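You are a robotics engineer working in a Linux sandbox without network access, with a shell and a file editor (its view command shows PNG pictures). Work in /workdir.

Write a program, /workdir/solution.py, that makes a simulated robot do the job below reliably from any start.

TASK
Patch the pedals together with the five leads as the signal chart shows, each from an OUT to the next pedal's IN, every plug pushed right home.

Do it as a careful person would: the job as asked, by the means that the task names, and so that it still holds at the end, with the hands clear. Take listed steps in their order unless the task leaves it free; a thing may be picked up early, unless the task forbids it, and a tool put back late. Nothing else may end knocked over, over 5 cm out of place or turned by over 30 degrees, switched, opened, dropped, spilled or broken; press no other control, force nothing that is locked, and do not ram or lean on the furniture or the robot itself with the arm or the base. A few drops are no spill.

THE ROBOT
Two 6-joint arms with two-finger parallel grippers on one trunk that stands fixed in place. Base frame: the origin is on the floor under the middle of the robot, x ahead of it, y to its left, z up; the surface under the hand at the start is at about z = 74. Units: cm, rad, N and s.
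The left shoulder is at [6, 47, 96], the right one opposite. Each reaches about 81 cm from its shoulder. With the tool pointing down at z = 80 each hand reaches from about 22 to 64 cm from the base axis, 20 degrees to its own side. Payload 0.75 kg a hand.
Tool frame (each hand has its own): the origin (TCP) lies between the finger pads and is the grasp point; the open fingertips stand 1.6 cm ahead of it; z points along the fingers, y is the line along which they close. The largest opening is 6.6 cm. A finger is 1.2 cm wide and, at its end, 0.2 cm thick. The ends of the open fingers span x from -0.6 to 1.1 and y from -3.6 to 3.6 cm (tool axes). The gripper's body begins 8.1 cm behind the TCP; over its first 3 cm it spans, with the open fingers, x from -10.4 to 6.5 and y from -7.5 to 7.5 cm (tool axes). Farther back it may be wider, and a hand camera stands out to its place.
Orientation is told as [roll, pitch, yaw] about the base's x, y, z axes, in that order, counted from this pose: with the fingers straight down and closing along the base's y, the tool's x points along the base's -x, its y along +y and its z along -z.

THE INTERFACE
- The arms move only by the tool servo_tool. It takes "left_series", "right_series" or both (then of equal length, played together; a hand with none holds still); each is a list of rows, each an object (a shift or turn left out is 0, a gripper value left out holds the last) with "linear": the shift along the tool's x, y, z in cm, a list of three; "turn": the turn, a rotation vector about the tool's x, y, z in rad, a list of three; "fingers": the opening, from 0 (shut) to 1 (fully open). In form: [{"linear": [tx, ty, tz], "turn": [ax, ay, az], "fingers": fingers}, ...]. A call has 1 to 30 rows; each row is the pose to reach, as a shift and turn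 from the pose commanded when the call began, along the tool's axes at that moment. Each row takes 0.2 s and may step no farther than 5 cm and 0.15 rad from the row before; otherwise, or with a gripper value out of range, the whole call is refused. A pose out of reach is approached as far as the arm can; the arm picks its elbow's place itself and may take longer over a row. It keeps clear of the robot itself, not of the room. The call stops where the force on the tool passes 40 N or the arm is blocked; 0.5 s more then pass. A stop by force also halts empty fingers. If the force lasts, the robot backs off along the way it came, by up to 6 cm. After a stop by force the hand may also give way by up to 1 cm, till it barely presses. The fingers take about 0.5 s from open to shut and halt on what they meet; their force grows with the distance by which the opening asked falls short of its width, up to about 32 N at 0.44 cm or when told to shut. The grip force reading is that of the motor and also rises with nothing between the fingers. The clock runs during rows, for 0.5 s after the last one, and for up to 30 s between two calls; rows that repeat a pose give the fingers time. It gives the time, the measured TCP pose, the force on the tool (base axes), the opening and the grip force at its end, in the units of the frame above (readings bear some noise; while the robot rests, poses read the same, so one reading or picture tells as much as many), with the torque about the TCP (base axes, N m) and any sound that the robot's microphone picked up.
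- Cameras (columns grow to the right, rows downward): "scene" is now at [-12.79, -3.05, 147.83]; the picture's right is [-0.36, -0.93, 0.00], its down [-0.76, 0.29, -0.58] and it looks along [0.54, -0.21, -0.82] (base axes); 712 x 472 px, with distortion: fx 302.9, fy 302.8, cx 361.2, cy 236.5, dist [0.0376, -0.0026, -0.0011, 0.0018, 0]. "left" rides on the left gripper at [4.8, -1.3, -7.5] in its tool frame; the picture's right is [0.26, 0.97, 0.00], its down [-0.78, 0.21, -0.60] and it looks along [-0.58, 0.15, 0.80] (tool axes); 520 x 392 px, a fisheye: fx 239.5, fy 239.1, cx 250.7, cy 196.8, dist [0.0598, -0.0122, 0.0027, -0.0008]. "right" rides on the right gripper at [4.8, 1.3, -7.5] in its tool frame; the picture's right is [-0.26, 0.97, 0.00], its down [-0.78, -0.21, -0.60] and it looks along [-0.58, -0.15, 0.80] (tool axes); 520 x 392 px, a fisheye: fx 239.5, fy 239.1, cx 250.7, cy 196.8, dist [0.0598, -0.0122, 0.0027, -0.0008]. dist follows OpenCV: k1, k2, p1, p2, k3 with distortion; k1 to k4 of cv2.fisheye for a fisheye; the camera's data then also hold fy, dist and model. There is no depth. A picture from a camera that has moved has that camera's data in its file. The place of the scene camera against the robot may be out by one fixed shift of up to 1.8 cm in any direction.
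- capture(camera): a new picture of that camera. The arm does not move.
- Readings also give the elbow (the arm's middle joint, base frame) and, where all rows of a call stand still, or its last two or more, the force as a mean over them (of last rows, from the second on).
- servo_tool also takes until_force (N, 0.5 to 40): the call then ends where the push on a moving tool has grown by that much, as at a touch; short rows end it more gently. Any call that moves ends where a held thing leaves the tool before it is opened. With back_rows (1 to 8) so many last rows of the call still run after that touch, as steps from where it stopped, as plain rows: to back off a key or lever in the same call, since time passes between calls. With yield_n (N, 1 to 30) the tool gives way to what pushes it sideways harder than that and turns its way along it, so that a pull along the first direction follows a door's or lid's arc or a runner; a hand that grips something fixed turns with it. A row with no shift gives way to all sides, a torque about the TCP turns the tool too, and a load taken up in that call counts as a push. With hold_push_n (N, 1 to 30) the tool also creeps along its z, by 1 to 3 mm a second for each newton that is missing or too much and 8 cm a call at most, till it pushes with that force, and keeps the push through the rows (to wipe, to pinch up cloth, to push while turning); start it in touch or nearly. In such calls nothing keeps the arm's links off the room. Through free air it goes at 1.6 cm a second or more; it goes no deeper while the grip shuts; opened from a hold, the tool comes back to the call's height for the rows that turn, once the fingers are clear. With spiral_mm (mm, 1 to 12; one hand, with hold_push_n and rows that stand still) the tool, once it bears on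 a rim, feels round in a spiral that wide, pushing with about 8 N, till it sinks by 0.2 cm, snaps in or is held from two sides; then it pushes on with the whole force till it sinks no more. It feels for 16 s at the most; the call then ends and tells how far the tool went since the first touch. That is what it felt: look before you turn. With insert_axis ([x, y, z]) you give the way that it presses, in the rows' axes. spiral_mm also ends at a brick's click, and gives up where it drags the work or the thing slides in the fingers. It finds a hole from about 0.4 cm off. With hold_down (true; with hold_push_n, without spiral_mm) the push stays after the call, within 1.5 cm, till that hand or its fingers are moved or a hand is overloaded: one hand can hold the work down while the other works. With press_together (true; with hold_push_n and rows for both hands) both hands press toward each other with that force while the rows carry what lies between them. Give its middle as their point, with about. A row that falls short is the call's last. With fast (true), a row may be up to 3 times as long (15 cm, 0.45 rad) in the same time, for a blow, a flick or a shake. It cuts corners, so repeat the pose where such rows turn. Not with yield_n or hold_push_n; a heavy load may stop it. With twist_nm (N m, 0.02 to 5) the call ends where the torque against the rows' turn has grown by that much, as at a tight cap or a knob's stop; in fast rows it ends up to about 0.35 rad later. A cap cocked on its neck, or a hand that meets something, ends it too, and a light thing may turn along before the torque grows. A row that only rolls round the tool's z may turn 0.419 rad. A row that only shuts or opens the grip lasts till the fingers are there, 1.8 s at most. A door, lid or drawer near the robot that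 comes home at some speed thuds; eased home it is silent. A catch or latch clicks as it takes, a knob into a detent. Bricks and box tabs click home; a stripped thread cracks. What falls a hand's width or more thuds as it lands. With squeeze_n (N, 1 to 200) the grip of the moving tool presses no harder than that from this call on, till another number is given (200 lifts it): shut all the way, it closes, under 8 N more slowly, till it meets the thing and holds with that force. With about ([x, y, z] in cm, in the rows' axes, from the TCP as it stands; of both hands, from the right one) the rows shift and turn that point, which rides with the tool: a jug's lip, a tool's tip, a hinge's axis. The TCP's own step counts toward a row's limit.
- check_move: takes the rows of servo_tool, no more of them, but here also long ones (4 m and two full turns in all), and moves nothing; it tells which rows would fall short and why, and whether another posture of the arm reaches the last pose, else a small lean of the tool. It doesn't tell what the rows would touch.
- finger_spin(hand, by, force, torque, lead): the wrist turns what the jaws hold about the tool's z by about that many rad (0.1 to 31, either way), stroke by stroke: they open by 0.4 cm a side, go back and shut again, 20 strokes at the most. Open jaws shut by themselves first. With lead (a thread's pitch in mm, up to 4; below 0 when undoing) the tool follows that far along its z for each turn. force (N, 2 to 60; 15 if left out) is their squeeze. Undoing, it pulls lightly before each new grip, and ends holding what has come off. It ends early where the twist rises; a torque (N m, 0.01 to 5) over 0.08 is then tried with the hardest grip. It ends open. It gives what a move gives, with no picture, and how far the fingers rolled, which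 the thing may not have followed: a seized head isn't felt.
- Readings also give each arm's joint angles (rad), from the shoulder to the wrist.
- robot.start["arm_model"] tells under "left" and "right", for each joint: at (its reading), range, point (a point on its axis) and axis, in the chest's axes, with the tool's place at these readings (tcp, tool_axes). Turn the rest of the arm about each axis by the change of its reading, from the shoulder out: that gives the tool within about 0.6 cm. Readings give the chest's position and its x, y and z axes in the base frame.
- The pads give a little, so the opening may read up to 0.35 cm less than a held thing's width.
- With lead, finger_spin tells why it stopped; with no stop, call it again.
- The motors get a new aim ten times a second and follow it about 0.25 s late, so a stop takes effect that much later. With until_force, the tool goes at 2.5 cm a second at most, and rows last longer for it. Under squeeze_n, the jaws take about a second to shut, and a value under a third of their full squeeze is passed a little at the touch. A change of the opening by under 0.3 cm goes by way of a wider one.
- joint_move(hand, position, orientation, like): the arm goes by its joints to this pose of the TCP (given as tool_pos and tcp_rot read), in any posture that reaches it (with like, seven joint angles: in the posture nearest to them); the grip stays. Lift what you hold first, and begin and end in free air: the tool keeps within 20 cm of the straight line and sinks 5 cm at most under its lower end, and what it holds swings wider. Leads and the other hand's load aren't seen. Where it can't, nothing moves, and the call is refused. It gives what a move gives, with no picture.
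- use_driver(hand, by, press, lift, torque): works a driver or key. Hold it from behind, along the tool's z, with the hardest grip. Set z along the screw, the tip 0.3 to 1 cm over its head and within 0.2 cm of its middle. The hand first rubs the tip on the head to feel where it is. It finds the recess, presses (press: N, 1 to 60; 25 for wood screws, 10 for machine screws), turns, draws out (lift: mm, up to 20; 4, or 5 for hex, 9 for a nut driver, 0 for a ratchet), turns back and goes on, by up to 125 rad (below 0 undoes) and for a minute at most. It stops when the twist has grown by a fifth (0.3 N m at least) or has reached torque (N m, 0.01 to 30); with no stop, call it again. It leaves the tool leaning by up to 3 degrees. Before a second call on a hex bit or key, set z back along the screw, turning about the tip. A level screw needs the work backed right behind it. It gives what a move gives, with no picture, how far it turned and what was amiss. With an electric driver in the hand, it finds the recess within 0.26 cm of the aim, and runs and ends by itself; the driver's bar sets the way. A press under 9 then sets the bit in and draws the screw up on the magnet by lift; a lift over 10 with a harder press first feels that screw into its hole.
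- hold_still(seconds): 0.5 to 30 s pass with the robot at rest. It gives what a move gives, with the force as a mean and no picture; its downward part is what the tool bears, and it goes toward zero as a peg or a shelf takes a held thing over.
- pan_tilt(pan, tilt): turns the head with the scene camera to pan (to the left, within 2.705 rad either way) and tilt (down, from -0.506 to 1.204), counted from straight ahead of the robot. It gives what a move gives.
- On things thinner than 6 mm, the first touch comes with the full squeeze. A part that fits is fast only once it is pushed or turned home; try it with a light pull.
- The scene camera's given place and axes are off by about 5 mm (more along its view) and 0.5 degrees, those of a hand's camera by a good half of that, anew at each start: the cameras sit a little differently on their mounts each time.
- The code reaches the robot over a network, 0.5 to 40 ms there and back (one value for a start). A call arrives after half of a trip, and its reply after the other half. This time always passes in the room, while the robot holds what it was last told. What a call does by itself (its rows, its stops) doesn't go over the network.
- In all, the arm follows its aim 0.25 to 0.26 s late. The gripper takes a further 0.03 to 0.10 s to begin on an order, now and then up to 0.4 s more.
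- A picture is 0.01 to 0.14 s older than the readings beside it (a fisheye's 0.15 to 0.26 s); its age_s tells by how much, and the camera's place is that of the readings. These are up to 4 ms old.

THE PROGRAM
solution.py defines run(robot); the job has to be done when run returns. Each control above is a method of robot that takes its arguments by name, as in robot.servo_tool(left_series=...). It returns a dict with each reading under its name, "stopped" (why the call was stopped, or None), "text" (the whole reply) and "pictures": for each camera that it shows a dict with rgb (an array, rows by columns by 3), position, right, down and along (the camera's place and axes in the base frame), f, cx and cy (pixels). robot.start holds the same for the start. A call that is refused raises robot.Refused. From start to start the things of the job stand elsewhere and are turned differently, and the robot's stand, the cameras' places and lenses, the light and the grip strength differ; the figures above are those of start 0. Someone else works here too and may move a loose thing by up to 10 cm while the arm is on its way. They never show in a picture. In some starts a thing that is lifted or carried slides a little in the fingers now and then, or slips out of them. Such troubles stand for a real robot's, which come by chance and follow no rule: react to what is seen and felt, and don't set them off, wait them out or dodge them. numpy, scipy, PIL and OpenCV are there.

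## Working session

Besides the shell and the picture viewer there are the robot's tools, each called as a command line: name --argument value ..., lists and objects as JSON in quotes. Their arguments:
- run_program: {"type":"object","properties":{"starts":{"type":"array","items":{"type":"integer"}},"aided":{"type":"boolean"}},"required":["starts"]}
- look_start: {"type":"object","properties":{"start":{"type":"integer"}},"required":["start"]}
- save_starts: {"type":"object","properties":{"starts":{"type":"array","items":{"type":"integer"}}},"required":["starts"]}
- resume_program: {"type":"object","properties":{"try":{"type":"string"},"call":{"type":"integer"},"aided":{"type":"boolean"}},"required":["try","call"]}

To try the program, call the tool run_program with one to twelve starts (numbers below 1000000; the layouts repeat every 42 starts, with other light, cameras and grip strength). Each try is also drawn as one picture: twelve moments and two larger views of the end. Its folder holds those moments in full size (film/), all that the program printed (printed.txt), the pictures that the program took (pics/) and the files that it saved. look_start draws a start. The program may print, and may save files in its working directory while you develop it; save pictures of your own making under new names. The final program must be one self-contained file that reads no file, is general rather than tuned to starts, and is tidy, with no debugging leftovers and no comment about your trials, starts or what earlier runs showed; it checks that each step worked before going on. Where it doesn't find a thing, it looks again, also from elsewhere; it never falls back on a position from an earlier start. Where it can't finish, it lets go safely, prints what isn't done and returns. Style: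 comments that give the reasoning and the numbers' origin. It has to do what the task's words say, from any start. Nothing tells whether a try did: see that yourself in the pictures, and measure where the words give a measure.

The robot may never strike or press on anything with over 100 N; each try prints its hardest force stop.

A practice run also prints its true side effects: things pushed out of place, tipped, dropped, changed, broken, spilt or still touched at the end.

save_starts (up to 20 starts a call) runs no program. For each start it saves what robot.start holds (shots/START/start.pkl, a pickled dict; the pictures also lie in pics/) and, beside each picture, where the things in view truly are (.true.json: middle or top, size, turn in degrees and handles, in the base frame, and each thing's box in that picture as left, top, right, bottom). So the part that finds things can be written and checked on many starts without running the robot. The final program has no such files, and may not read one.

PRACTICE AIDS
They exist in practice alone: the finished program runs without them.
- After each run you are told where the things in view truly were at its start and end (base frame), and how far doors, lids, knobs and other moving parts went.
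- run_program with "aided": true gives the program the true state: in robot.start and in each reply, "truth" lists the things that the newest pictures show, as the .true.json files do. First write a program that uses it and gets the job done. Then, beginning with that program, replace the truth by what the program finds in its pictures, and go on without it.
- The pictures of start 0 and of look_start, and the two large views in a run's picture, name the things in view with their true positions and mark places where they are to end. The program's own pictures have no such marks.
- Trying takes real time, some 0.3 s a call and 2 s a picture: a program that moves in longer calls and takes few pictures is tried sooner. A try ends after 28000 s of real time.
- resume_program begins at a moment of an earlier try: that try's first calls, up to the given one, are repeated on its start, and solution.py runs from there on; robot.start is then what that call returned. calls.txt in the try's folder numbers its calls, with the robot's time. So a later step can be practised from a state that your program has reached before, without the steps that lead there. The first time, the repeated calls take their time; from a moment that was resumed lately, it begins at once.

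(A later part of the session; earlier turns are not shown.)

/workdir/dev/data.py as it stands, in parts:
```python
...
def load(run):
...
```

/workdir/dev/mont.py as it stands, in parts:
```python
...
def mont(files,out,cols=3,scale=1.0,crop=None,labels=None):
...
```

```bash
cd /workdir && cat dev/motion.py
```

```text
import numpy as np, cv2, pickle, time
from scipy.spatial.transform import Rotation as Rot
R0=np.diag([-1.,1.,-1.]);UP=np.array([0,0,1.])
def rpy2R(r): return Rot.from_euler('xyz',r).as_matrix()@R0
def R2rpy(R): return Rot.from_matrix(R@R0).as_euler('xyz')
def rot(v): return cv2.Rodrigues(np.asarray(v,float))[0]
def rotvec(R): return Rot.from_matrix(R).as_rotvec()
def ori(pitch=0,yaw=0,roll=0): return rot([0,0,np.radians(yaw)])@rot([np.radians(roll),0,0])@rot([0,-np.radians(pitch),0])@R0
def head(a): return np.array([np.cos(np.radians(a)),np.sin(np.radians(a)),0])
LOGF=None
def say(*a):
    global LOGF
    if LOGF is None: LOGF=open('say.txt','w')
    print(*a,file=LOGF,flush=True)
class Bot:
    def __init__(s,robot):
        s.r=robot;s.last=robot.start;s.log=[('start',{},robot.start)];s.notes=[]
        s.arm={h:Arm(s,h) for h in('left','right')}
    def call(s,name,**k):
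        o=getattr(s.r,name)(**k)
        s.log.append((name,k,o))
        if 'left_tool_pos' in o: s.last=o
        return o
    def snap(s,c,tag=''):
        o=s.call('capture',camera=c);o['tag']=tag;say(len(s.log)-1,'capture',c,tag);return o['pictures'][c]
    def save(s):
        for n,k,o in s.log:
            for p in (o.get('pictures') or {}).values():
                p['png']=cv2.imencode('.png',p.pop('rgb'))[1]
        pickle.dump(s.log,open('log.pkl','wb'))
class Arm:
    K=[0,1,3,4,5,6]
    def __init__(s,bot,h):
        s.bot=bot;s.h=h;m=bot.last['arm_model'][h];k=s.K;s.side=1 if h=='left' else -1
        s.at=np.array(m['at'])[k];s.pt=np.array(m['point'])[k]+[0,0,96.];s.ax=np.array(m['axis'])[k]
        s.ax/=np.linalg.norm(s.ax,axis=1)[:,None]
        s.rng=np.array(m['range'])[k]
        s.tcp=np.array(m['tcp'])+[0,0,96.];U,_,V=np.linalg.svd(np.array(m['tool_axes']).T);s.R=U@V
        s.lag={1:np.array([3,11,9,3,3,4])*1e-3,-1:np.array([-2,-20,-6,-5,-6,-3])*1e-3}
        s.cmd=s.pose()
    def get(s,k): return s.bot.last[s.h+'_'+k]
    def pose(s): return np.array(s.get('tool_pos'),float),rpy2R(s.get('tcp_rot'))
    def joints(s): return s.ik(*s.pose(),np.array(s.get('joint angles'))[s.K])[0]
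    def fk(s,q,jac=False):
        R=np.eye(3);t=np.zeros(3);P=[];A=[]
        for i in range(6):
            P.append(R@s.pt[i]+t);A.append(R@s.ax[i])
            Ri=rot(s.ax[i]*(q[i]-s.at[i]))
            t=t+R@(s.pt[i]-Ri@s.pt[i]);R=R@Ri
        p=R@s.tcp+t
        if not jac: return p,R@s.R
        A=np.array(A);J=np.vstack([np.cross(A,p-np.array(P)).T,A.T])
        return p,R@s.R,J
    def ik(s,p,R,q):
        q=np.array(q,float)
        for _ in range(40):
            p1,R1,J=s.fk(q,True)
            e=np.r_[p-p1,20*rotvec(R@R1.T)];J[3:]*=20
            if np.linalg.norm(e)<1e-4:break
            dq=np.linalg.solve(J.T@J+.05*np.eye(6),J.T@e)
            q=np.clip(q+dq*min(1,.4/np.abs(dq).max()),s.rng[:,0],s.rng[:,1])
        return q,np.linalg.norm(e)
    def stretch(s,p,R): return np.linalg.norm(p-20*R[:,2]-s.pt[1])
    def servo(s,poses,fingers=None,**k):
        p0,Rc=s.cmd
        rows=[{'linear':(Rc.T@(p-p0)).tolist(),'turn':rotvec(Rc.T@R).tolist()} for p,R in poses]
        if fingers is not None:
            for r in rows: r['fingers']=fingers
        o=s.bot.call('servo_tool',**{s.h+'_series':rows},**k)
        s.cmd=s.pose() if o['stopped'] or 'commanded pose is now' in o['text'] else poses[-1]
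        extra=[l for l in o['text'].split('\n') if not l.startswith(('left','right','chest','head','time','stops so'))]
        if extra: say('     |',' | '.join(extra)[:260])
        return o
    def go(s,p,R=None,via=(),step=3.,fingers=None,hold=1,learn=True,**k):
        p0,Ra=s.pose();q=q0=s.joints();qc=s.ik(*s.cmd,q)[0]
        R=Ra if R is None else R;p=np.asarray(p,float)
        poses=[];way=np.zeros(6,int);qs=q.copy()
        for p1,R1 in list(via)+[(p,R)]:
            rv=rotvec(R1@Ra.T);n=int(max(1,np.ceil(np.linalg.norm(p1-p0)/step),np.ceil(np.linalg.norm(rv)/.09)))
            for i in range(1,n+1):
                q=s.ik(p0+(p1-p0)*i/n,rot(rv*i/n)@Ra,q)[0]
                for j in range(6):
                    d=q[j]-qs[j]
                    if abs(d)>(.0008,.0008,.001,.002,.002,.003)[j]:
                        way[j]=np.sign(d);qs[j]=q[j];qc[j]=q[j]+s.lag[way[j]][j]
                poses.append(s.fk(qc))
            p0,Ra=p1,R1
        poses+=poses[-1:]*hold
        while poses:
            o=s.servo(poses[:30],fingers,**k);poses=poses[30:]
            if o['stopped']:break
        qm=s.joints()
        if learn and not o['stopped']:
            for j in np.flatnonzero(way):
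                stuck=abs(qm[j]-q0[j])<.0005
                s.lag[way[j]][j]=qc[j]-qm[j]+(way[j]*.002 if stuck else 0)
        pm,Rm=s.pose()
        say(len(s.bot.log)-1,s.h,'to',p.round(1),'err',(pm-p).round(2),'rot',np.degrees(rotvec(Rm@R.T)).round(1),'dq',((qm-q)*1e3).round(0),'lag',((qc-qm)*1e3).round(0),'F',s.get('force'),'op',s.get('opening'))
        return o
    def settle(s,p,R,tol=.08,tries=3,**k):
        for _ in range(tries):
            o=s.go(p,R,**k);k.pop('via',None)
            if o['stopped'] or np.linalg.norm(s.pose()[0]-p)<tol:break
        return o
    def fingers(s,f,n=4): return s.servo([s.cmd]*n,f)
    def sync(s,p,R,fingers=None):
        q=np.zeros(7);q[s.K]=s.ik(p,R,s.joints())[0]
        s.bot.call('joint_move',hand=s.h,position=list(map(float,p)),orientation=R2rpy(R).tolist(),like=q.tolist());s.cmd=(np.array(p,float),R)
    KP=np.array([150,150,230,60,60,30.])
    def loaded(s,p,R,u,force,at):
        q=s.ik(p,R,s.joints())[0];J=s.fk(q,True)[2]
        dq=np.linalg.solve(J,np.r_[u,0,0,0]);w=np.clip(dq/.002,-1,1)
        lag=(s.lag[1]+s.lag[-1])/2+w*(s.lag[1]-s.lag[-1])/2
        return s.fk(q+lag+J.T@np.r_[force,np.cross(at,force)]/100/s.KP)
```

```bash
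cd /workdir && cat dev/a1.py
```

```text
np.set_printoptions(suppress=True,linewidth=250)
def truth(b): return next(o['truth'] for n,k,o in b.log[::-1] if o.get('truth'))
def plugs(b,name):
    for n,k,o in b.log[::-1]:
        P=[(np.array(x['centre']),x['yaw']+90,x['tilt']) for x in o.get('truth') or [] if x['name']==name+' plug']
        if len(P)==2:return P
def nearest(b,name,p):
    P=plugs(b,name);return min(P,key=lambda x:np.linalg.norm(x[0]-p))
def show(b,name): say('       T',[(x[0].tolist(),x[1],x[2]) for x in plugs(b,name)],[(x['centre'][:2],x['yaw']+90) for x in truth(b) if x['name']=='pedalboard'])
def jack(b,y):
    pb=next(x for n,k,o in b.log[::-1] for x in o.get('truth') or [] if x['name']=='pedalboard');a=pb['yaw']+90
    c=np.array(pb['centre'])-6*head(a)+y*head(a+90);c[2]=78.6;return c,a
def choose(b,c,a,J,ja):
    best=None
    for h,A in b.arm.items():
        for pitch in(-10,0,10,20,30):
          for r0 in(0,10):
            for r1 in(0,10,20,30):
                g=c-1.8*head(a);g[2]=75.8
                R=ori(pitch,a,-A.side*r0);back=g-8.1*R[:,2]+7.5*R[:,0]
                d0=A.stretch(g,R);d1=A.stretch(J-1.3*head(ja)+1.15*UP,ori(pitch,ja,-A.side*r1))
                cost=max(0,d0-52)**2*.1+max(0,d1-50)**2*.1+(pitch-18)**2*.01+r0*.15+r1**2*.003+max(0,20-back[0])*(back[2]<85)*5+100*(max(d0,d1)>60)
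                if best is None or cost<best[0]:best=(cost,h,pitch,-A.side*r0,-A.side*r1,d0,d1)
    say('choose',best);return best[1:5]
def park(A):
    p,R=A.pose()
    A.go([34,A.side*38,98],ori(),via=[(np.r_[p[:2],max(p[2],90)],R)],step=4)
def put(b,name,near,y,high):
    c,a,_=nearest(b,name,near);J,ja=jack(b,y);u=head(ja)
    h,pitch,r0,r1=choose(b,c,a,J,ja);A=b.arm[h]
    O=b.arm['left' if h=='right' else 'right']
    if abs(O.pose()[0][1])<36: park(O)
    g=c-1.5*head(a);g[2]=75.8;R=ori(pitch,a,r0);p=A.pose()[0]
    A.go(g+6*UP,R,via=[(np.r_[g[:2],max(p[2],86)],R)],fingers=.45);b.snap(h,'hover '+name)
    c,a,_=nearest(b,name,c);g=c-1.5*head(a);g[2]=75.8;R=ori(pitch,a,r0)
    A.go(g+2*UP,R,step=2);b.snap(h,'low '+name);show(b,name)
    for dz in (.6,0,-.6,-1.2):
        A.go(g+dz*UP,R,step=.7,learn=False)
        if A.pose()[0][2]>g[2]+dz+.3:break
    A.fingers(0);show(b,name);say('  grip',A.get('opening'),A.get('finger_force'),A.pose()[0])
    if not .9<A.get('opening')<1.4: A.fingers(.45);A.go(g+8*UP);return False
    R1=ori(pitch,ja,r1);c=nearest(b,name,c)[0];loc=A.pose()[1].T@(c+3.5*head(a)-A.pose()[0])
    t=J-3.5*u-R1@loc
    A.go(t,R1,via=[(g+high*UP,R),(t+(high-4)*UP,R1)],step=2);show(b,name)
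    for gap in(2.,.5):
        c,a,tl=nearest(b,name,J-5*u);tip=c+3.5*head(a);p,R=A.pose();loc=R.T@(tip-p)
        R1=rot(UP*np.radians(ja-a))@R1 if gap>1 else R1
        t=J-gap*u-R1@loc
        A.go(t,R1,via=[(t-1.2*u,R1)],step=.6);b.snap(h,'gap '+name);show(b,name)
    t=J-R1@loc;at=R1@loc;F=2;ok=False;depth=-.5
    for i in range(14):
        goal=A.loaded(t+(depth+(.9 if F<5 else .3))*u,R1,u,F*u,at)
        p0,Rc=A.cmd;rv=rotvec(goal[1]@Rc.T)
        o=A.servo([(p0+(goal[0]-p0)*k,rot(rv*k)@Rc) for k in(.33,.67,1,1)])
        p,R=A.pose();e=p+R@loc-J;d=e@u
        say('  push',F,'depth %.2f'%d,'lat',(e-d*u).round(2),'rot',np.degrees(rotvec(R@R1.T)).round(1),'F',A.get('force'));show(b,name)
        if 'snap' in o['text']: ok=True;break
        if o['stopped']:break
        if d<depth+.25:
            if F>=17:break
            F+=3
        depth=d
    say('RESULT',name,y,ok,(nearest(b,name,J)[0]-J)@u)
    goal=A.loaded(*A.pose(),u,0*u,at);A.servo([goal]*2);A.fingers(.4)
    b.snap(h,'home '+name)
    p,R=A.pose();A.go(p+7*UP,R,step=2,learn=False);show(b,name)
    return ok
def run(robot):
    b=Bot(robot)
    try:
        for A in b.arm.values(): A.sync([34,A.side*38,98],ori())
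        b.call('pan_tilt',pan=0,tilt=.9);b.snap('scene')
        res=[]
        for name,first,ya,yb in(('yellow',-1,2.8,15.6),('blue',1,12,-2.8),('red',-1,21.2,6.4),('white',-1,-21.2,-6.4),('green',1,-12,-24.8)):
            P=sorted(plugs(b,name),key=lambda x:-first*x[0][1])
            res.append(put(b,name,P[0][0],ya,HIGH))
            J=jack(b,ya)[0];P=sorted(plugs(b,name),key=lambda x:-np.linalg.norm(x[0]-J))
            res.append(put(b,name,P[0][0],yb,8))
            b.snap('scene')
        for A in b.arm.values(): park(A)
        b.snap('scene');print(res)
    finally: b.save()
HIGH=10
```

```bash
cd /workdir && cat dev/a2.py && cat dev/cal.py dev/cal2.py dev/cam.py dev/data.py dev/mont.py dev/col.py
```

```text
np.set_printoptions(suppress=True,linewidth=250)
def truth(b): return next(o['truth'] for n,k,o in b.log[::-1] if o.get('truth'))
def plugs(b,name):
    for n,k,o in b.log[::-1]:
        P=[(np.array(x['centre']),x['yaw']+90,x['tilt']) for x in o.get('truth') or [] if x['name']==name+' plug']
        if len(P)==2:return P
def nearest(b,name,p):
    P=plugs(b,name);return min(P,key=lambda x:np.linalg.norm(x[0]-p))
def show(b,name): say('       T',[(x[0].tolist(),x[1],x[2]) for x in plugs(b,name)],[(x['centre'][:2],x['yaw']+90) for x in truth(b) if x['name']=='pedalboard'])
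def jack(b,y):
    pb=next(x for n,k,o in b.log[::-1] for x in o.get('truth') or [] if x['name']=='pedalboard');a=pb['yaw']+90
    c=np.array(pb['centre'])-6*head(a)+y*head(a+90);c[2]=78.6;return c,a
def choose(b,c,a,J,ja):
    best=None
    for h,A in b.arm.items():
        for pitch in(-10,0,10,20,30):
          for r0 in(0,10):
            for r1 in(0,10,20,30):
                g=c-1.8*head(a);g[2]=75.8
                R=ori(pitch,a,-A.side*r0);back=g-8.1*R[:,2]+7.5*R[:,0]
                d0=A.stretch(g,R);d1=A.stretch(J-1.3*head(ja)+1.15*UP,ori(pitch,ja,-A.side*r1))
                cost=max(0,d0-52)**2*.1+max(0,d1-50)**2*.1+(pitch-18)**2*.01+r0*.15+r1**2*.003+max(0,20-back[0])*(back[2]<85)*5+100*(max(d0,d1)>60)
                if best is None or cost<best[0]:best=(cost,h,pitch,-A.side*r0,-A.side*r1,d0,d1)
    say('choose',best);return best[1:5]
def park(A):
    p,R=A.pose()
    A.go([34,A.side*38,98],ori(),via=[(np.r_[p[:2],max(p[2],90)],R)],step=4)
def pick(b,A,name,near,pitch):
    h=A.h;c,a,_=nearest(b,name,near)
    g=c-1.5*head(a);g[2]=75.8;R=ori(pitch,a,0);p=A.pose()[0]
    A.go(g+6*UP,R,via=[(np.r_[g[:2],max(p[2],86)],R)],fingers=.5);b.snap(h,'hover '+name)
    A.go(g+2*UP,R,step=2);b.snap(h,'low '+name)
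    for dz in (.7,.35,0,-.35,-.7,-1.05):
        A.go(g+dz*UP,R,step=.7,learn=False)
        if A.pose()[0][2]>g[2]+dz+.2:break
    p,Rm=A.pose();A.servo([A.loaded(p,Rm,-UP,0*UP,0*UP)]*2);say('  relaxed',A.get('force'),A.pose()[0])
    A.fingers(0);show(b,name);say('  grip',A.get('opening'),A.get('finger_force'),A.pose()[0],A.get('force'))
    return g,R
def glide(A,goal,n=3,hold=1):
    p0,Rc=A.cmd;rv=rotvec(goal[1]@Rc.T)
    return A.servo([(p0+(goal[0]-p0)*min(1,k/n),rot(rv*min(1,k/n))@Rc) for k in range(1,n+1+hold)])
def run(robot):
    b=Bot(robot);name='white';A=b.arm['right']
    try:
        for X in b.arm.values(): X.sync([34,X.side*38,98],ori())
        b.call('pan_tilt',pan=0,tilt=.9);b.snap('scene')
        c=max(plugs(b,name),key=lambda x:x[0][1])[0]
        g,R=pick(b,A,name,c,20);J,ja=jack(b,-12);u=head(ja);v=head(ja+90)
        R1=ori(20,ja,0);c,a,_=nearest(b,name,c);loc=A.pose()[1].T@(c+3.5*head(a)-A.pose()[0])
        t=J-3.5*u-R1@loc;A.go(t,R1,via=[(g+6*UP,R),(t+2*UP,R1)],step=2)
        A.go(t+1.5*u,R1,step=.6);A.go(t+2.5*u,R1,step=.6,via=[(t+1.2*u,R1)]);b.snap('right')
        c,a,tl=nearest(b,name,J-5*u);p,R=A.pose();loc=R.T@(c+3.5*head(a)-p);R1=rot(UP*np.radians(ja-a))@R1
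        def poke(off,R1):
            t=J+off-R1@loc
            A.go(t-.5*u,R1,via=[(A.pose()[0]-2*u,A.pose()[1]),(t-1.8*u,R1)],step=.6)
            c,a,tl=nearest(b,name,J-5*u);e0=c+3.5*head(a)-J
            glide(A,A.loaded(t+.7*u,R1,u,0*u,R1@loc),5)
            c,a,tl=nearest(b,name,J-5*u);e=c+3.5*head(a)-J
            say('POKE',off.round(2),'before',e0.round(2),'after',e.round(2),a-ja,tl,A.get('force'))
            return t
        for r in(.2,.35,.5):
            for d in(v,-v,UP,-UP):poke(r*d,R1)
        for dy,dp in((0,0),(3,0),(-3,0),(6,0),(-6,0),(0,4),(0,-4)):
            J,ja=jack(b,-12)
            R2=rot(v*np.radians(dp))@rot(UP*np.radians(dy))@R1;t=poke(0*u,R2);at=R2@loc;F=1;depth=.5
            for i in range(16):
                o=glide(A,A.loaded(t+(depth+(.7 if depth<1.3 else .3))*u,R2,u,F*u,at))
                p,R=A.pose();e=p+R@loc-J;d=e@u;c,a,tl=nearest(b,name,J)
                say('PUSH',dy,dp,F,'depth %.2f %.2f'%(d,(c-jack(b,-12)[0])@u+3.5),a-ja,tl,'F',A.get('force'),'snap' in o['text'])
                if 'snap' in o['text'] or o['stopped']:break
                if d<depth+.25:
                    if F>=19:break
                    F+=3 if F>5 else 6
                depth=d
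            for F in(3,6,9,12,15,18):
                o=glide(A,A.loaded(t+(d-.2)*u,R2,-u,-F*u,at));c,a,tl=nearest(b,name,J);dd=(c-jack(b,-12)[0])@u+3.5
                say('PULL',F,'%.2f'%dd,A.get('force'),o['text'].count('heard'))
                if dd<2:break
    finally: b.save()
import sys;sys.path.insert(0,'dev')
from cam import *;from base import *;from mont import mont
from scipy.optimize import least_squares
PITCH,HALF=9.2,1.8
def tmpl(res,side):
    a,b=np.meshgrid(np.arange(-1.3,1.3,res),np.arange(2.0,-1.5,-res))
    r=np.hypot(a,b);c=np.ones(a.shape,int);c[b<-.9]=5;c[r<.73]=2;c[r<.33]=3
    w=.5 if side>0 else .97
    c[(abs(a)<w)&(abs(b-1.35)<.33)]=4
    return c,(1.3/res,2.0/res)
def anova(img,c):
    img=img.astype(np.float32);m=(c>0).astype(np.float32);n=m.sum()
    ch=cv2.split(img);S=[cv2.matchTemplate(x,m,cv2.TM_CCORR) for x in ch]
    base=sum(s*s for s in S)/n
    tot=cv2.matchTemplate((img**2).sum(-1),m,cv2.TM_CCORR)-base
    bt=-base
    for k in np.unique(c[c>0]):
        mk=(c==k).astype(np.float32)
        bt=bt+sum(cv2.matchTemplate(x,mk,cv2.TM_CCORR)**2 for x in ch)/mk.sum()
    return bt/(tot+n*30)
def peak(s):
    i,j=np.unravel_index(s.argmax(),s.shape);d=[0,0]
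    if 0<i<s.shape[0]-1 and 0<j<s.shape[1]-1:
        d=[.5*(s[i,j-1]-s[i,j+1])/(s[i,j-1]-2*s[i,j]+s[i,j+1]),.5*(s[i-1,j]-s[i+1,j])/(s[i-1,j]-2*s[i,j]+s[i+1,j])]
    return j+d[0],i+d[1],s[i,j]
def jacks(pb):
    c=np.array(pb['centre']);a=np.radians(pb['yaw']+90);u=np.array([np.cos(a),np.sin(a),0]);v=np.array([-u[1],u[0],0])
    c[2]=78.6
    return [(c-5.85*u+((2.5-k)*PITCH+s*HALF)*v,s) for k in range(6) for s in(1,-1)],u,v
def corr(p,tcp,x):
    R=Rot.from_rotvec(x[:3]).as_matrix();q=dict(p)
    q['position']=tcp+R@(p['position']-tcp)+x[3:]
    for k in('right','down','along'):q[k]=R@p[k]
    return q
def detect(p,J,u,v,m,res=.05):
    out=[];img=np.sqrt(p['rgb'].astype(np.float32))*16
    for i,(P,s) in enumerate(J):
        d=P-p['position'];
        if d@u/np.linalg.norm(d)<.5 or d@p['along']/np.linalg.norm(d)<.55: continue
        c,(ca,cb)=tmpl(res,s);o=P+(1.3+m)*v+[0,0,2+m]
        im=rect(p,img,o,-v,[0,0,-1],2.6+2*m+res,3.5+2*m+res,res)
        x,y,sc=peak(anova(im,c));Q=o-v*(x+ca)*res-[0,0,(y+cb)*res]
        out.append((i,project(p,Q)[0],sc))
    return out
def fit(p,tcp,J,D):
    def f(x):
        q=corr(p,tcp,x);return np.r_[np.concatenate([project(q,J[i][0])[0]-uv for i,uv,_ in D])/.5,x[:3]/.06,x[3:]/.8]
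    r=least_squares(f,np.zeros(6),loss='soft_l1');return r.x,r.fun[:-6].reshape(-1,2)*.5
if __name__=='__main__':
  np.set_printoptions(linewidth=200,suppress=True,precision=2)
  OUT=[];tex={}
  for s in (0,8,13,35):
    L=pickle.load(open(f'runs/007_start{s}/log.pkl','rb'));st=L[0][2]
    J,u,v=jacks([x for x in st['truth'] if x['name']=='pedalboard'][0])
    for i,(n,k,o) in enumerate(L):
        if 'left_tool_pos' in o: last=o
        if n!='capture' or k['camera']=='scene':continue
        h=k['camera'];p=o['pictures'][h];tcp=np.array(last[h+'_tool_pos'])
        D=[d for d in detect(p,J,u,v,1.6) if d[2]>.55]
        if len(D)<2: continue
        x,r=fit(p,tcp,J,D)
        for _ in range(2):
            D=[d for d in detect(corr(p,tcp,x),J,u,v,.4,.04) if d[2]>.55]
            if len(D)<2: break
            x,r=fit(p,tcp,J,D)
        else:
            if s in(8,35):print(s,i,h,np.degrees(x[:3]).round(1),x[3:],[(d[0],round(float(d[2]),2)) for d in D],np.abs(r).max().round(1))
            OUT.append((s,h,i,{k:w for k,w in p.items() if k!='rgb'},last,D,J))
            ids=[d[0] for d in D]
            for k in range(6):
                if 2*k in ids and 2*k+1 in ids and np.abs(r).max()<1 and np.linalg.norm(p['position']-J[2*k][0])<17:
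                    c=(J[2*k][0]+J[2*k+1][0])/2
                    tex.setdefault(k,[]).append(rect(corr(p,tcp,x),p['rgb'][...,::-1].astype(np.float32),c+4*v+[0,0,4],-v,[0,0,-1],8,6,.0125))
  pickle.dump(OUT,open('tmp/cal.pkl','wb'))
  ims=[]
  for k in sorted(tex):
    im=np.clip(np.mean(tex[k],0)*1.3,0,255).astype(np.uint8)
    im[::40,::4]=255;im[::4,::40]=255;ims.append(im)
  mont(ims,'tmp/a.png',3)
import sys;sys.path.insert(0,'dev')
from cam import *;from base import *
from scipy.optimize import least_squares
np.set_printoptions(linewidth=200,suppress=True,precision=2)
OUT=pickle.load(open('tmp/cal.pkl','rb'))
for s in(0,8,13,35):
  st=pickle.load(open(f'shots/{s}/start.pkl','rb'))
  for h in('left','right'):
    K=Kin(st,h);O=[o for o in OUT if o[0]==s and o[1]==h]
    Q=[K.ik(np.array(o[4][h+'_tool_pos']),rpy2R(o[4][h+'_tcp_rot']),np.array(o[4][h+'_joint angles'])[K.k])[0] for o in O]
    def f(x,mode):
        r=[]
        for o,q in zip(O,Q):
            c=dict(o[3]);p0,R0_=K.fk(q)
            if mode==0: p1,R1=K.fk(q+x[:6])
            else: p1,R1=p0+x[:3]*30,R0_@Rot.from_rotvec(x[3:6]).as_matrix()
            M=R1@Rot.from_rotvec(x[9:12]).as_matrix()@R0_.T
            c['position']=p1+R1@(R0_.T@(c['position']-p0)+x[6:9])
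            for k in('right','down','along'):c[k]=M@o[3][k]
            D=[d for d in o[5] if d[2]>.66]
            if not D: continue
            J=np.array([o[6][d[0]][0] for d in D]);c0=np.mean([j[0] for j in o[6]],0);J=(J-c0)@Rot.from_rotvec([0,0,x[12]]).as_matrix().T+c0
            r.append((project(c,J)-np.array([d[1] for d in D])).ravel())
        return np.r_[np.concatenate(r),x[:6]/.05,x[6:9]/.25,x[9:12]/.005,x[12]/.005]
    for mode in(0,1):
        r=least_squares(f,np.zeros(13),args=(mode,),loss='cauchy',f_scale=2.);e=np.abs(r.fun[:-13])
        print(s,h,mode,len(e)//2,np.degrees(r.x[:6]) if mode==0 else np.r_[r.x[:3]*30,np.degrees(r.x[3:6])],r.x[6:9],np.degrees(r.x[9:]),'med',np.median(e).round(2),'80%',np.percentile(e,80).round(2))
import numpy as np, cv2, json
def project(c,P):
    P=np.atleast_2d(np.asarray(P,float))-np.asarray(c['position'])
    X=P@np.asarray(c['right']);Y=P@np.asarray(c['down']);Z=P@np.asarray(c['along'])
    d=c['dist']
    if c['model']=='fisheye':
        r=np.hypot(X,Y)+1e-12;th=np.arctan2(r,Z);t2=th*th
        td=th*(1+t2*(d[0]+t2*(d[1]+t2*(d[2]+t2*d[3]))))
        x=X/r*td;y=Y/r*td
    else:
        a=X/Z;b=Y/Z;r2=a*a+b*b;k=1+r2*(d[0]+r2*(d[1]+r2*d[4]))
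        x=a*k+2*d[2]*a*b+d[3]*(r2+2*a*a);y=b*k+d[2]*(r2+2*b*b)+2*d[3]*a*b
    return np.stack([x*c['f']+c['cx'],y*c['fy']+c['cy']],-1)
def rect(c,img,o,u,v,w,h,res):
    U,V=np.meshgrid(np.arange(int(w/res))*res,np.arange(int(h/res))*res)
    P=np.asarray(o,float)+U[...,None]*np.asarray(u,float)+V[...,None]*np.asarray(v,float)
    uv=project(c,P.reshape(-1,3)).reshape(U.shape+(2,)).astype(np.float32)
    return cv2.remap(img,uv[...,0],uv[...,1],cv2.INTER_CUBIC)
import pickle,cv2,numpy as np,glob
def load(run):
    L=pickle.load(open(glob.glob(f'runs/{run}')[0]+'/log.pkl','rb'));out=[];last=L[0][2];board=None
    for i,(n,k,o) in enumerate(L):
        if 'left_tool_pos' in o: last=o
        for x in o.get('truth') or []:
            if x['name']=='pedalboard': board=x
        if n=='capture':
            p=dict(o['pictures'][k['camera']])
            if 'png' in p: p['rgb']=cv2.imdecode(p.pop('png'),1)
            out.append(dict(i=i,cam=k['camera'],pic=p,tag=o.get('tag',''),last=last,truth=o.get('truth'),board=board,start=L[0][2]))
    return out
import sys,cv2,numpy as np
def mont(files,out,cols=3,scale=1.0,crop=None,labels=None):
    ims=[]
    for i,f in enumerate(files):
        im=cv2.imread(f) if isinstance(f,str) else f.copy()
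        if crop: im=im[crop[1]:crop[3],crop[0]:crop[2]]
        if scale!=1: im=cv2.resize(im,None,fx=scale,fy=scale,interpolation=cv2.INTER_CUBIC if scale>1 else cv2.INTER_AREA)
        lab=labels[i] if labels else (f[-28:] if isinstance(f,str) else '')
        cv2.putText(im,str(lab),(3,12),0,0.4,(0,0,0),3);cv2.putText(im,str(lab),(3,12),0,0.4,(0,255,255),1)
        ims.append(im)
    h=max(i.shape[0] for i in ims);w=max(i.shape[1] for i in ims)
    rows=(len(ims)+cols-1)//cols
    M=np.zeros((h*rows,w*cols,3),np.uint8)
    for k,im in enumerate(ims): M[k//cols*h:k//cols*h+im.shape[0],k%cols*w:k%cols*w+im.shape[1]]=im
    cv2.imwrite(out,M)
if __name__=='__main__':
    mont(sys.argv[4:],sys.argv[1],int(sys.argv[2]),float(sys.argv[3]))
import sys;sys.path.insert(0,'dev')
from cam import *;import pickle,json,glob,cv2
np.set_printoptions(linewidth=200,suppress=True,precision=2)
S={}
W=np.full((900,1500,3),255,np.uint8)
COL=dict(red=(0,0,255),yellow=(0,200,220),blue=(255,0,0),white=(120,120,120),green=(0,160,0))
tabs=[]
for s in range(44):
    st=pickle.load(open(f'shots/{s}/start.pkl','rb'))
    for ci,c in enumerate(('scene','left','right')):
        p=st['pictures'][c];T=json.load(open(glob.glob(f'shots/{s}/pics/*{c}.true.json')[0]))['things']
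        img=p['rgb'].astype(float)
        t=rect(p,img.astype(np.float32),[42,25,74],[0,-1,0],[-1,0,0],50,16,.5).reshape(-1,3) if c=='scene' else img[10:110,150:370].reshape(-1,3)
        t=t[(t[:,0]>t[:,2]*1.1)];tab=np.median(t,0);tabs.append((s,c,tab))
        for x in T:
            if not x['name'].endswith('plug'):continue
            a=np.radians(x['yaw']+90);u=np.array([np.cos(a),np.sin(a),0]);C=np.array(x['centre']);b=x['box']
            if min(b[:2])<3 or (c!='scene' and b[3]>135):continue
            e=project(p,[C-3.5*u,C+3.5*u,C-1.8*u]);q=e[2]+np.array([b[0]+b[2],b[1]+b[3]])/2-(e[0]+e[1])/2
            i,j=int(round(q[1])),int(round(q[0]));v=img[i-1:i+2,j-1:j+2].reshape(-1,3).mean(0)
            d=np.log(v+6)-np.log(tab+6);f=np.array([d[0]-d[1],d[2]-d[1],d.mean()]);n=x['name'].split()[0]
            S.setdefault((n,c=='scene'),[]).append(f)
            cv2.circle(W,(int(300+f[0]*200+750*(c!='scene')),int(450-f[1]*200)),2,COL[n],-1)
for x0 in(300,1050): cv2.line(W,(x0,0),(x0,900),(0,0,0));
cv2.line(W,(0,450),(1500,450),(0,0,0));cv2.imwrite('tmp/a.png',W[100:800])
for k in sorted(S): X=np.array(S[k]);print(k,len(X),np.median(X,0),np.percentile(X,10,0),np.percentile(X,90,0))
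for c in('scene','left'):
    X=np.array([t for s,cc,t in tabs if cc==c]);f=np.c_[np.log(X[:,0]/X[:,1]),np.log(X[:,2]/X[:,1]),X[:,1]];print(c,np.percentile(f,[0,10,50,90,100],0))
```

View /workdir/start0/pics/000_scene.png

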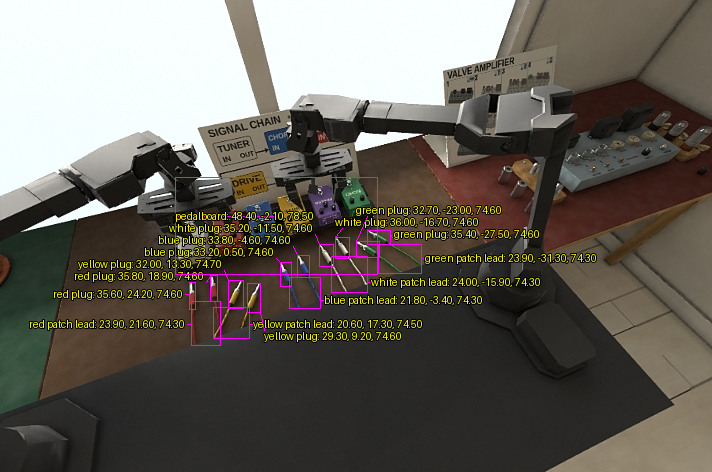

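```bash
cd /workdir && cat > tmp/v.py <<'E'
import sys;sys.path.insert(0,'dev')
from data import load;from mont import mont
D=load('012_start0')
print([(d['i'],d['cam'][0],d['tag']) for d in D])
S=[d for d in D if d['cam']!='scene'][:15]
mont([d['pic']['rgb'][...,::-1] for d in S[:12]],'tmp/a.png',4,.9,labels=[f"{d['i']} {d['cam']} {d['tag']}" for d in S])
S=[d for d in D if d['cam']=='scene']
mont([d['pic']['rgb'][...,::-1] for d in (S[0],S[3],S[5],S[-1])],'tmp/b.png',2,1.3,crop=(100,60,620,400),labels=[d['i'] for d in S])
E
python3 tmp/v.py; cat runs/012_start0/say.txt | grep -E "RESULT|choose"; cat runs/012_start35/say.txt | grep -E "RESULT|choose"
```

```text
[(4, 's', ''), (6, 'l', 'hover yellow'), (8, 'l', 'low yellow'), (15, 'l', 'gap yellow'), (17, 'l', 'gap yellow'), (29, 'l', 'home yellow'), (32, 'l', 'hover yellow'), (34, 'l', 'low yellow'), (41, 's', ''), (43, 'l', 'hover blue'), (45, 'l', 'low blue'), (52, 'l', 'gap blue'), (54, 'l', 'gap blue'), (68, 'l', 'home blue'), (72, 'r', 'hover blue'), (74, 'r', 'low blue'), (81, 'r', 'gap blue'), (83, 'r', 'gap blue'), (95, 'r', 'home blue'), (97, 's', ''), (100, 'l', 'hover red'), (102, 'l', 'low red'), (108, 'l', 'hover red'), (110, 'l', 'low red'), (117, 'l', 'gap red'), (119, 'l', 'gap red'), (130, 'l', 'home red'), (132, 's', ''), (135, 'r', 'hover white'), (137, 'r', 'low white'), (145, 'r', 'hover white'), (147, 'r', 'low white'), (154, 'r', 'gap white'), (156, 'r', 'gap white'), (168, 'r', 'home white'), (170, 's', ''), (172, 'r', 'hover green'), (174, 'r', 'low green'), (181, 'r', 'gap green'), (183, 'r', 'gap green'), (197, 'r', 'home green'), (200, 'r', 'hover green'), (202, 'r', 'low green'), (209, 's', ''), (212, 's', '')]
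choose (np.float64(1.88920935033689), 'left', 10, 0, -20, np.float64(39.75123420162832), np.float64(50.70149376573773))
RESULT yellow 2.8 True -0.5
choose (np.float64(0.04), 'left', 20, 0, 0, np.float64(45.46642395401395), np.float64(43.90132133842808))
choose (np.float64(0.04), 'left', 20, 0, 0, np.float64(51.08931893238985), np.float64(46.70638088377134))
RESULT blue 12 False -0.5
choose (np.float64(0.6219617973215497), 'right', 20, 0, 0, np.float64(54.2231730813079), np.float64(50.9365465411625))
RESULT blue -2.8 True -0.6000000000000014
choose (np.float64(0.04), 'left', 20, 0, 0, np.float64(35.32518873598804), np.float64(40.00664661703119))
choose (np.float64(0.24551132062062567), 'left', 20, 0, 0, np.float64(31.6660475036056), np.float64(51.43356660333807))
RESULT red 6.4 False -1.6000000000000014
choose (np.float64(0.04), 'right', 20, 0, 0, np.float64(36.06621549978638), np.float64(37.19962061016232))
choose (np.float64(0.04), 'right', 20, 0, 0, np.float64(39.939568225336366), np.float64(48.00387248483202))
RESULT white -6.4 True -0.6000000000000014
choose (np.float64(0.04), 'right', 20, 0, 0, np.float64(27.50313440084265), np.float64(43.64094148319916))
RESULT green -12 True -0.6000000000000014
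choose (np.float64(0.04), 'right', 20, 0, 0, np.float64(34.42127550153371), np.float64(35.01616446071747))
choose (np.float64(1.7181268064358253), 'left', 20, 0, -20, np.float64(48.852031845701305), np.float64(52.186611091245595))
RESULT yellow 2.8 False -1.153527148389082
choose (np.float64(0.04), 'left', 20, 0, 0, np.float64(46.94068762223128), np.float64(48.178989660681395))
RESULT yellow 15.6 True -0.4284672577699318
choose (np.float64(0.19784711792003565), 'left', 20, 0, 0, np.float64(53.188130316045395), np.float64(50.408433019348614))
RESULT blue 12 False -10.75206502189043
choose (np.float64(5.1942019034114395), 'right', 30, 0, 30, np.float64(51.605595370613834), np.float64(53.24684755326061))
RESULT blue -2.8 True -0.44963722766902414
choose (np.float64(0.04), 'left', 20, 0, 0, np.float64(31.559747330063807), np.float64(45.064748918918944))
RESULT red 21.2 True -0.43071855123677744
choose (np.float64(0.7103988363455136), 'left', 20, 0, -10, np.float64(36.98783138966747), np.float64(51.924574852650615))
choose (np.float64(0.04), 'right', 20, 0, 0, np.float64(47.081168801470405), np.float64(49.34755075346725))
RESULT white -21.2 True -0.07086811950556851
choose (np.float64(3.4374555374698366), 'right', 30, 0, 20, np.float64(46.171700548295), np.float64(52.82392552569971))
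RESULT white -6.4 True -0.41422636197133467
choose (np.float64(1.367407993599374), 'right', 20, 0, 10, np.float64(37.62247565682237), np.float64(53.205320566806655))
RESULT green -12 True -0.4102298278607536
choose (np.float64(0.04), 'right', 20, 0, 0, np.float64(45.12182339254832), np.float64(47.61518310691747))
RESULT green -24.8 True 0.6626908921578694
```

View /workdir/tmp/a.png

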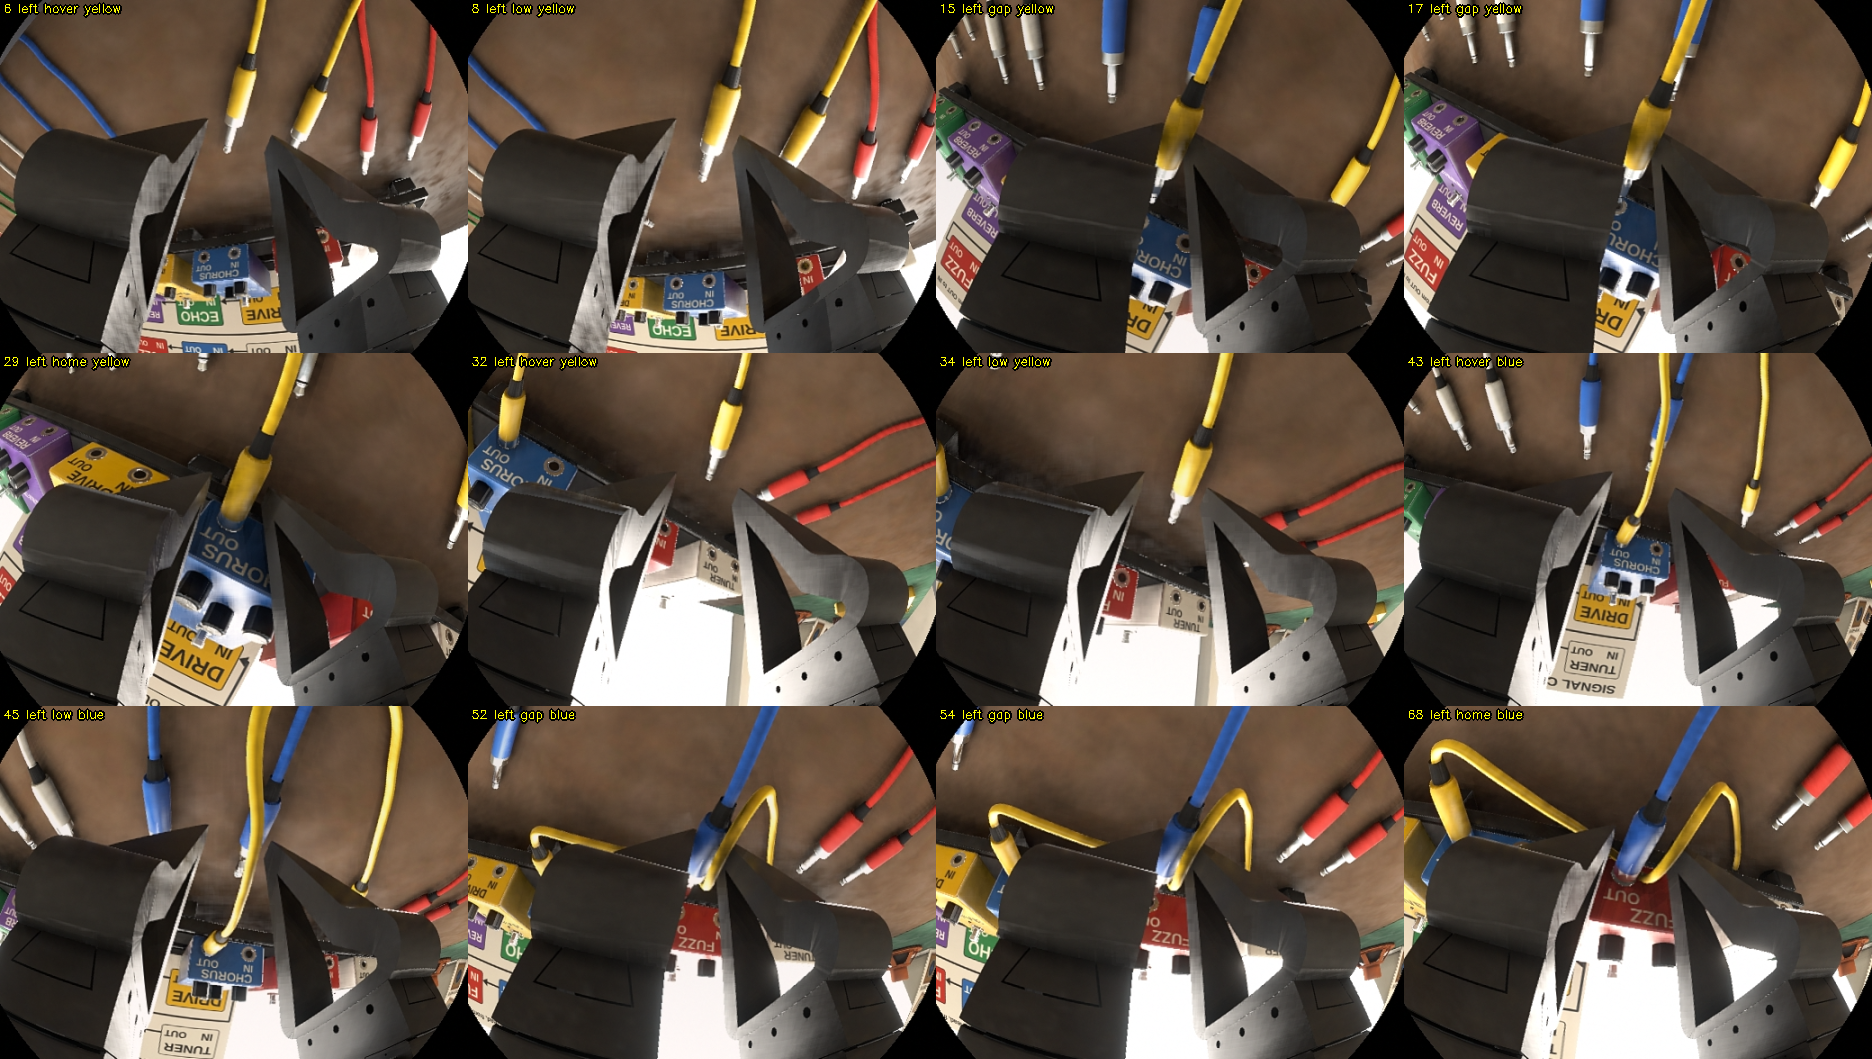

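View /workdir/tmp/b.png

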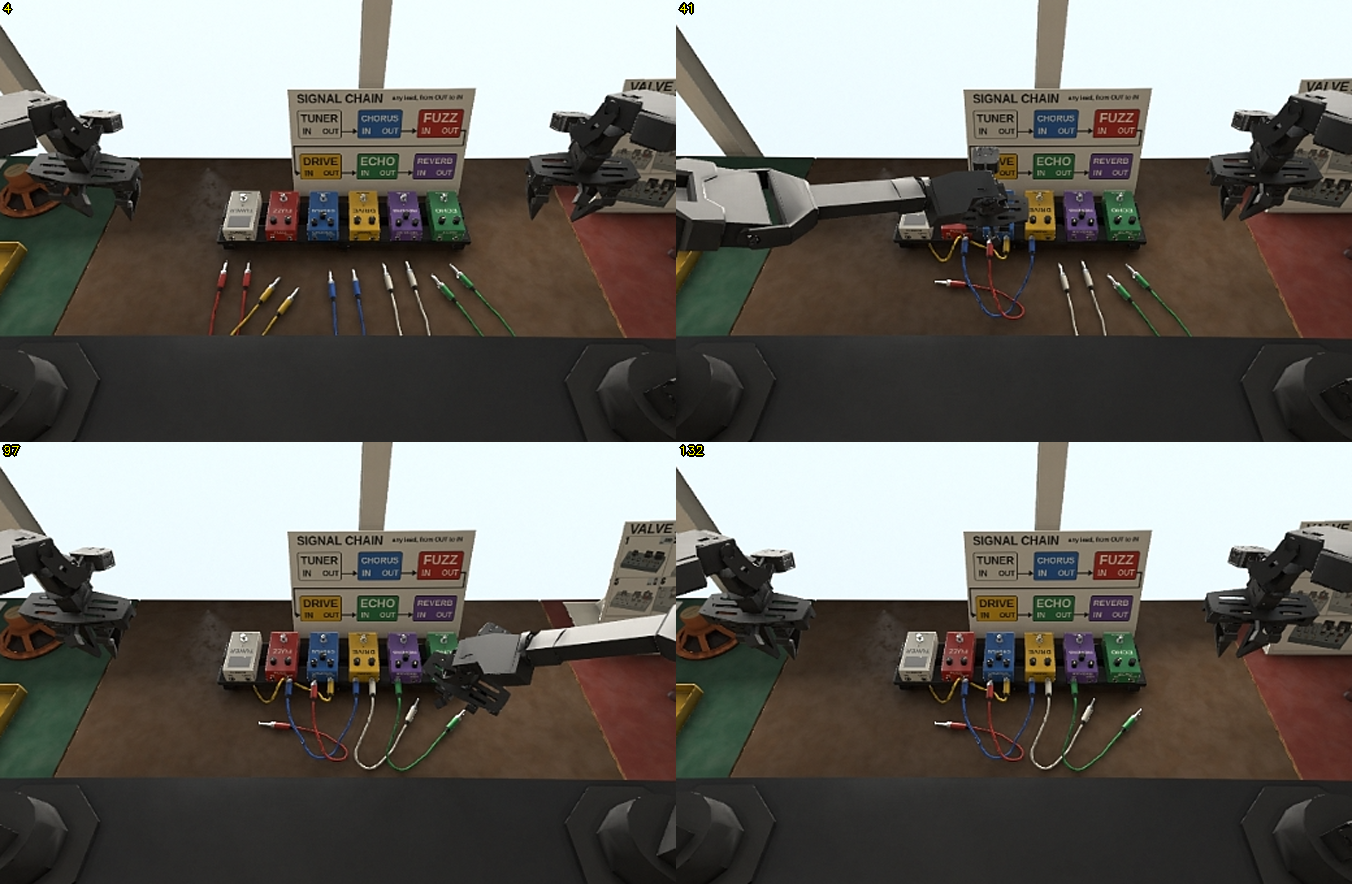

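```bash
cd /workdir && sed -i "s/if not x\['name'\].endswith('plug'):continue/if not x['name'].endswith('plug') or 'box' not in x:continue/" dev/col.py && python3 dev/col.py
```

```text
/workdir/dev/col.py:20: RuntimeWarning: Mean of empty slice.
  i,j=int(round(q[1])),int(round(q[0]));v=img[i-1:i+2,j-1:j+2].reshape(-1,3).mean(0)
numpy/_core/_methods.py:136: RuntimeWarning: invalid value encountered in divide
  ret = um.true_divide(
Traceback (most recent call last):
  File "/workdir/dev/col.py", line 23, in <module>
    cv2.circle(W,(int(300+f[0]*200+750*(c!='scene')),int(450-f[1]*200)),2,COL[n],-1)
                  ~~~^^^^^^^^^^^^^^^^^^^^^^^^^^^^^^^
ValueError: cannot convert float NaN to integer
```

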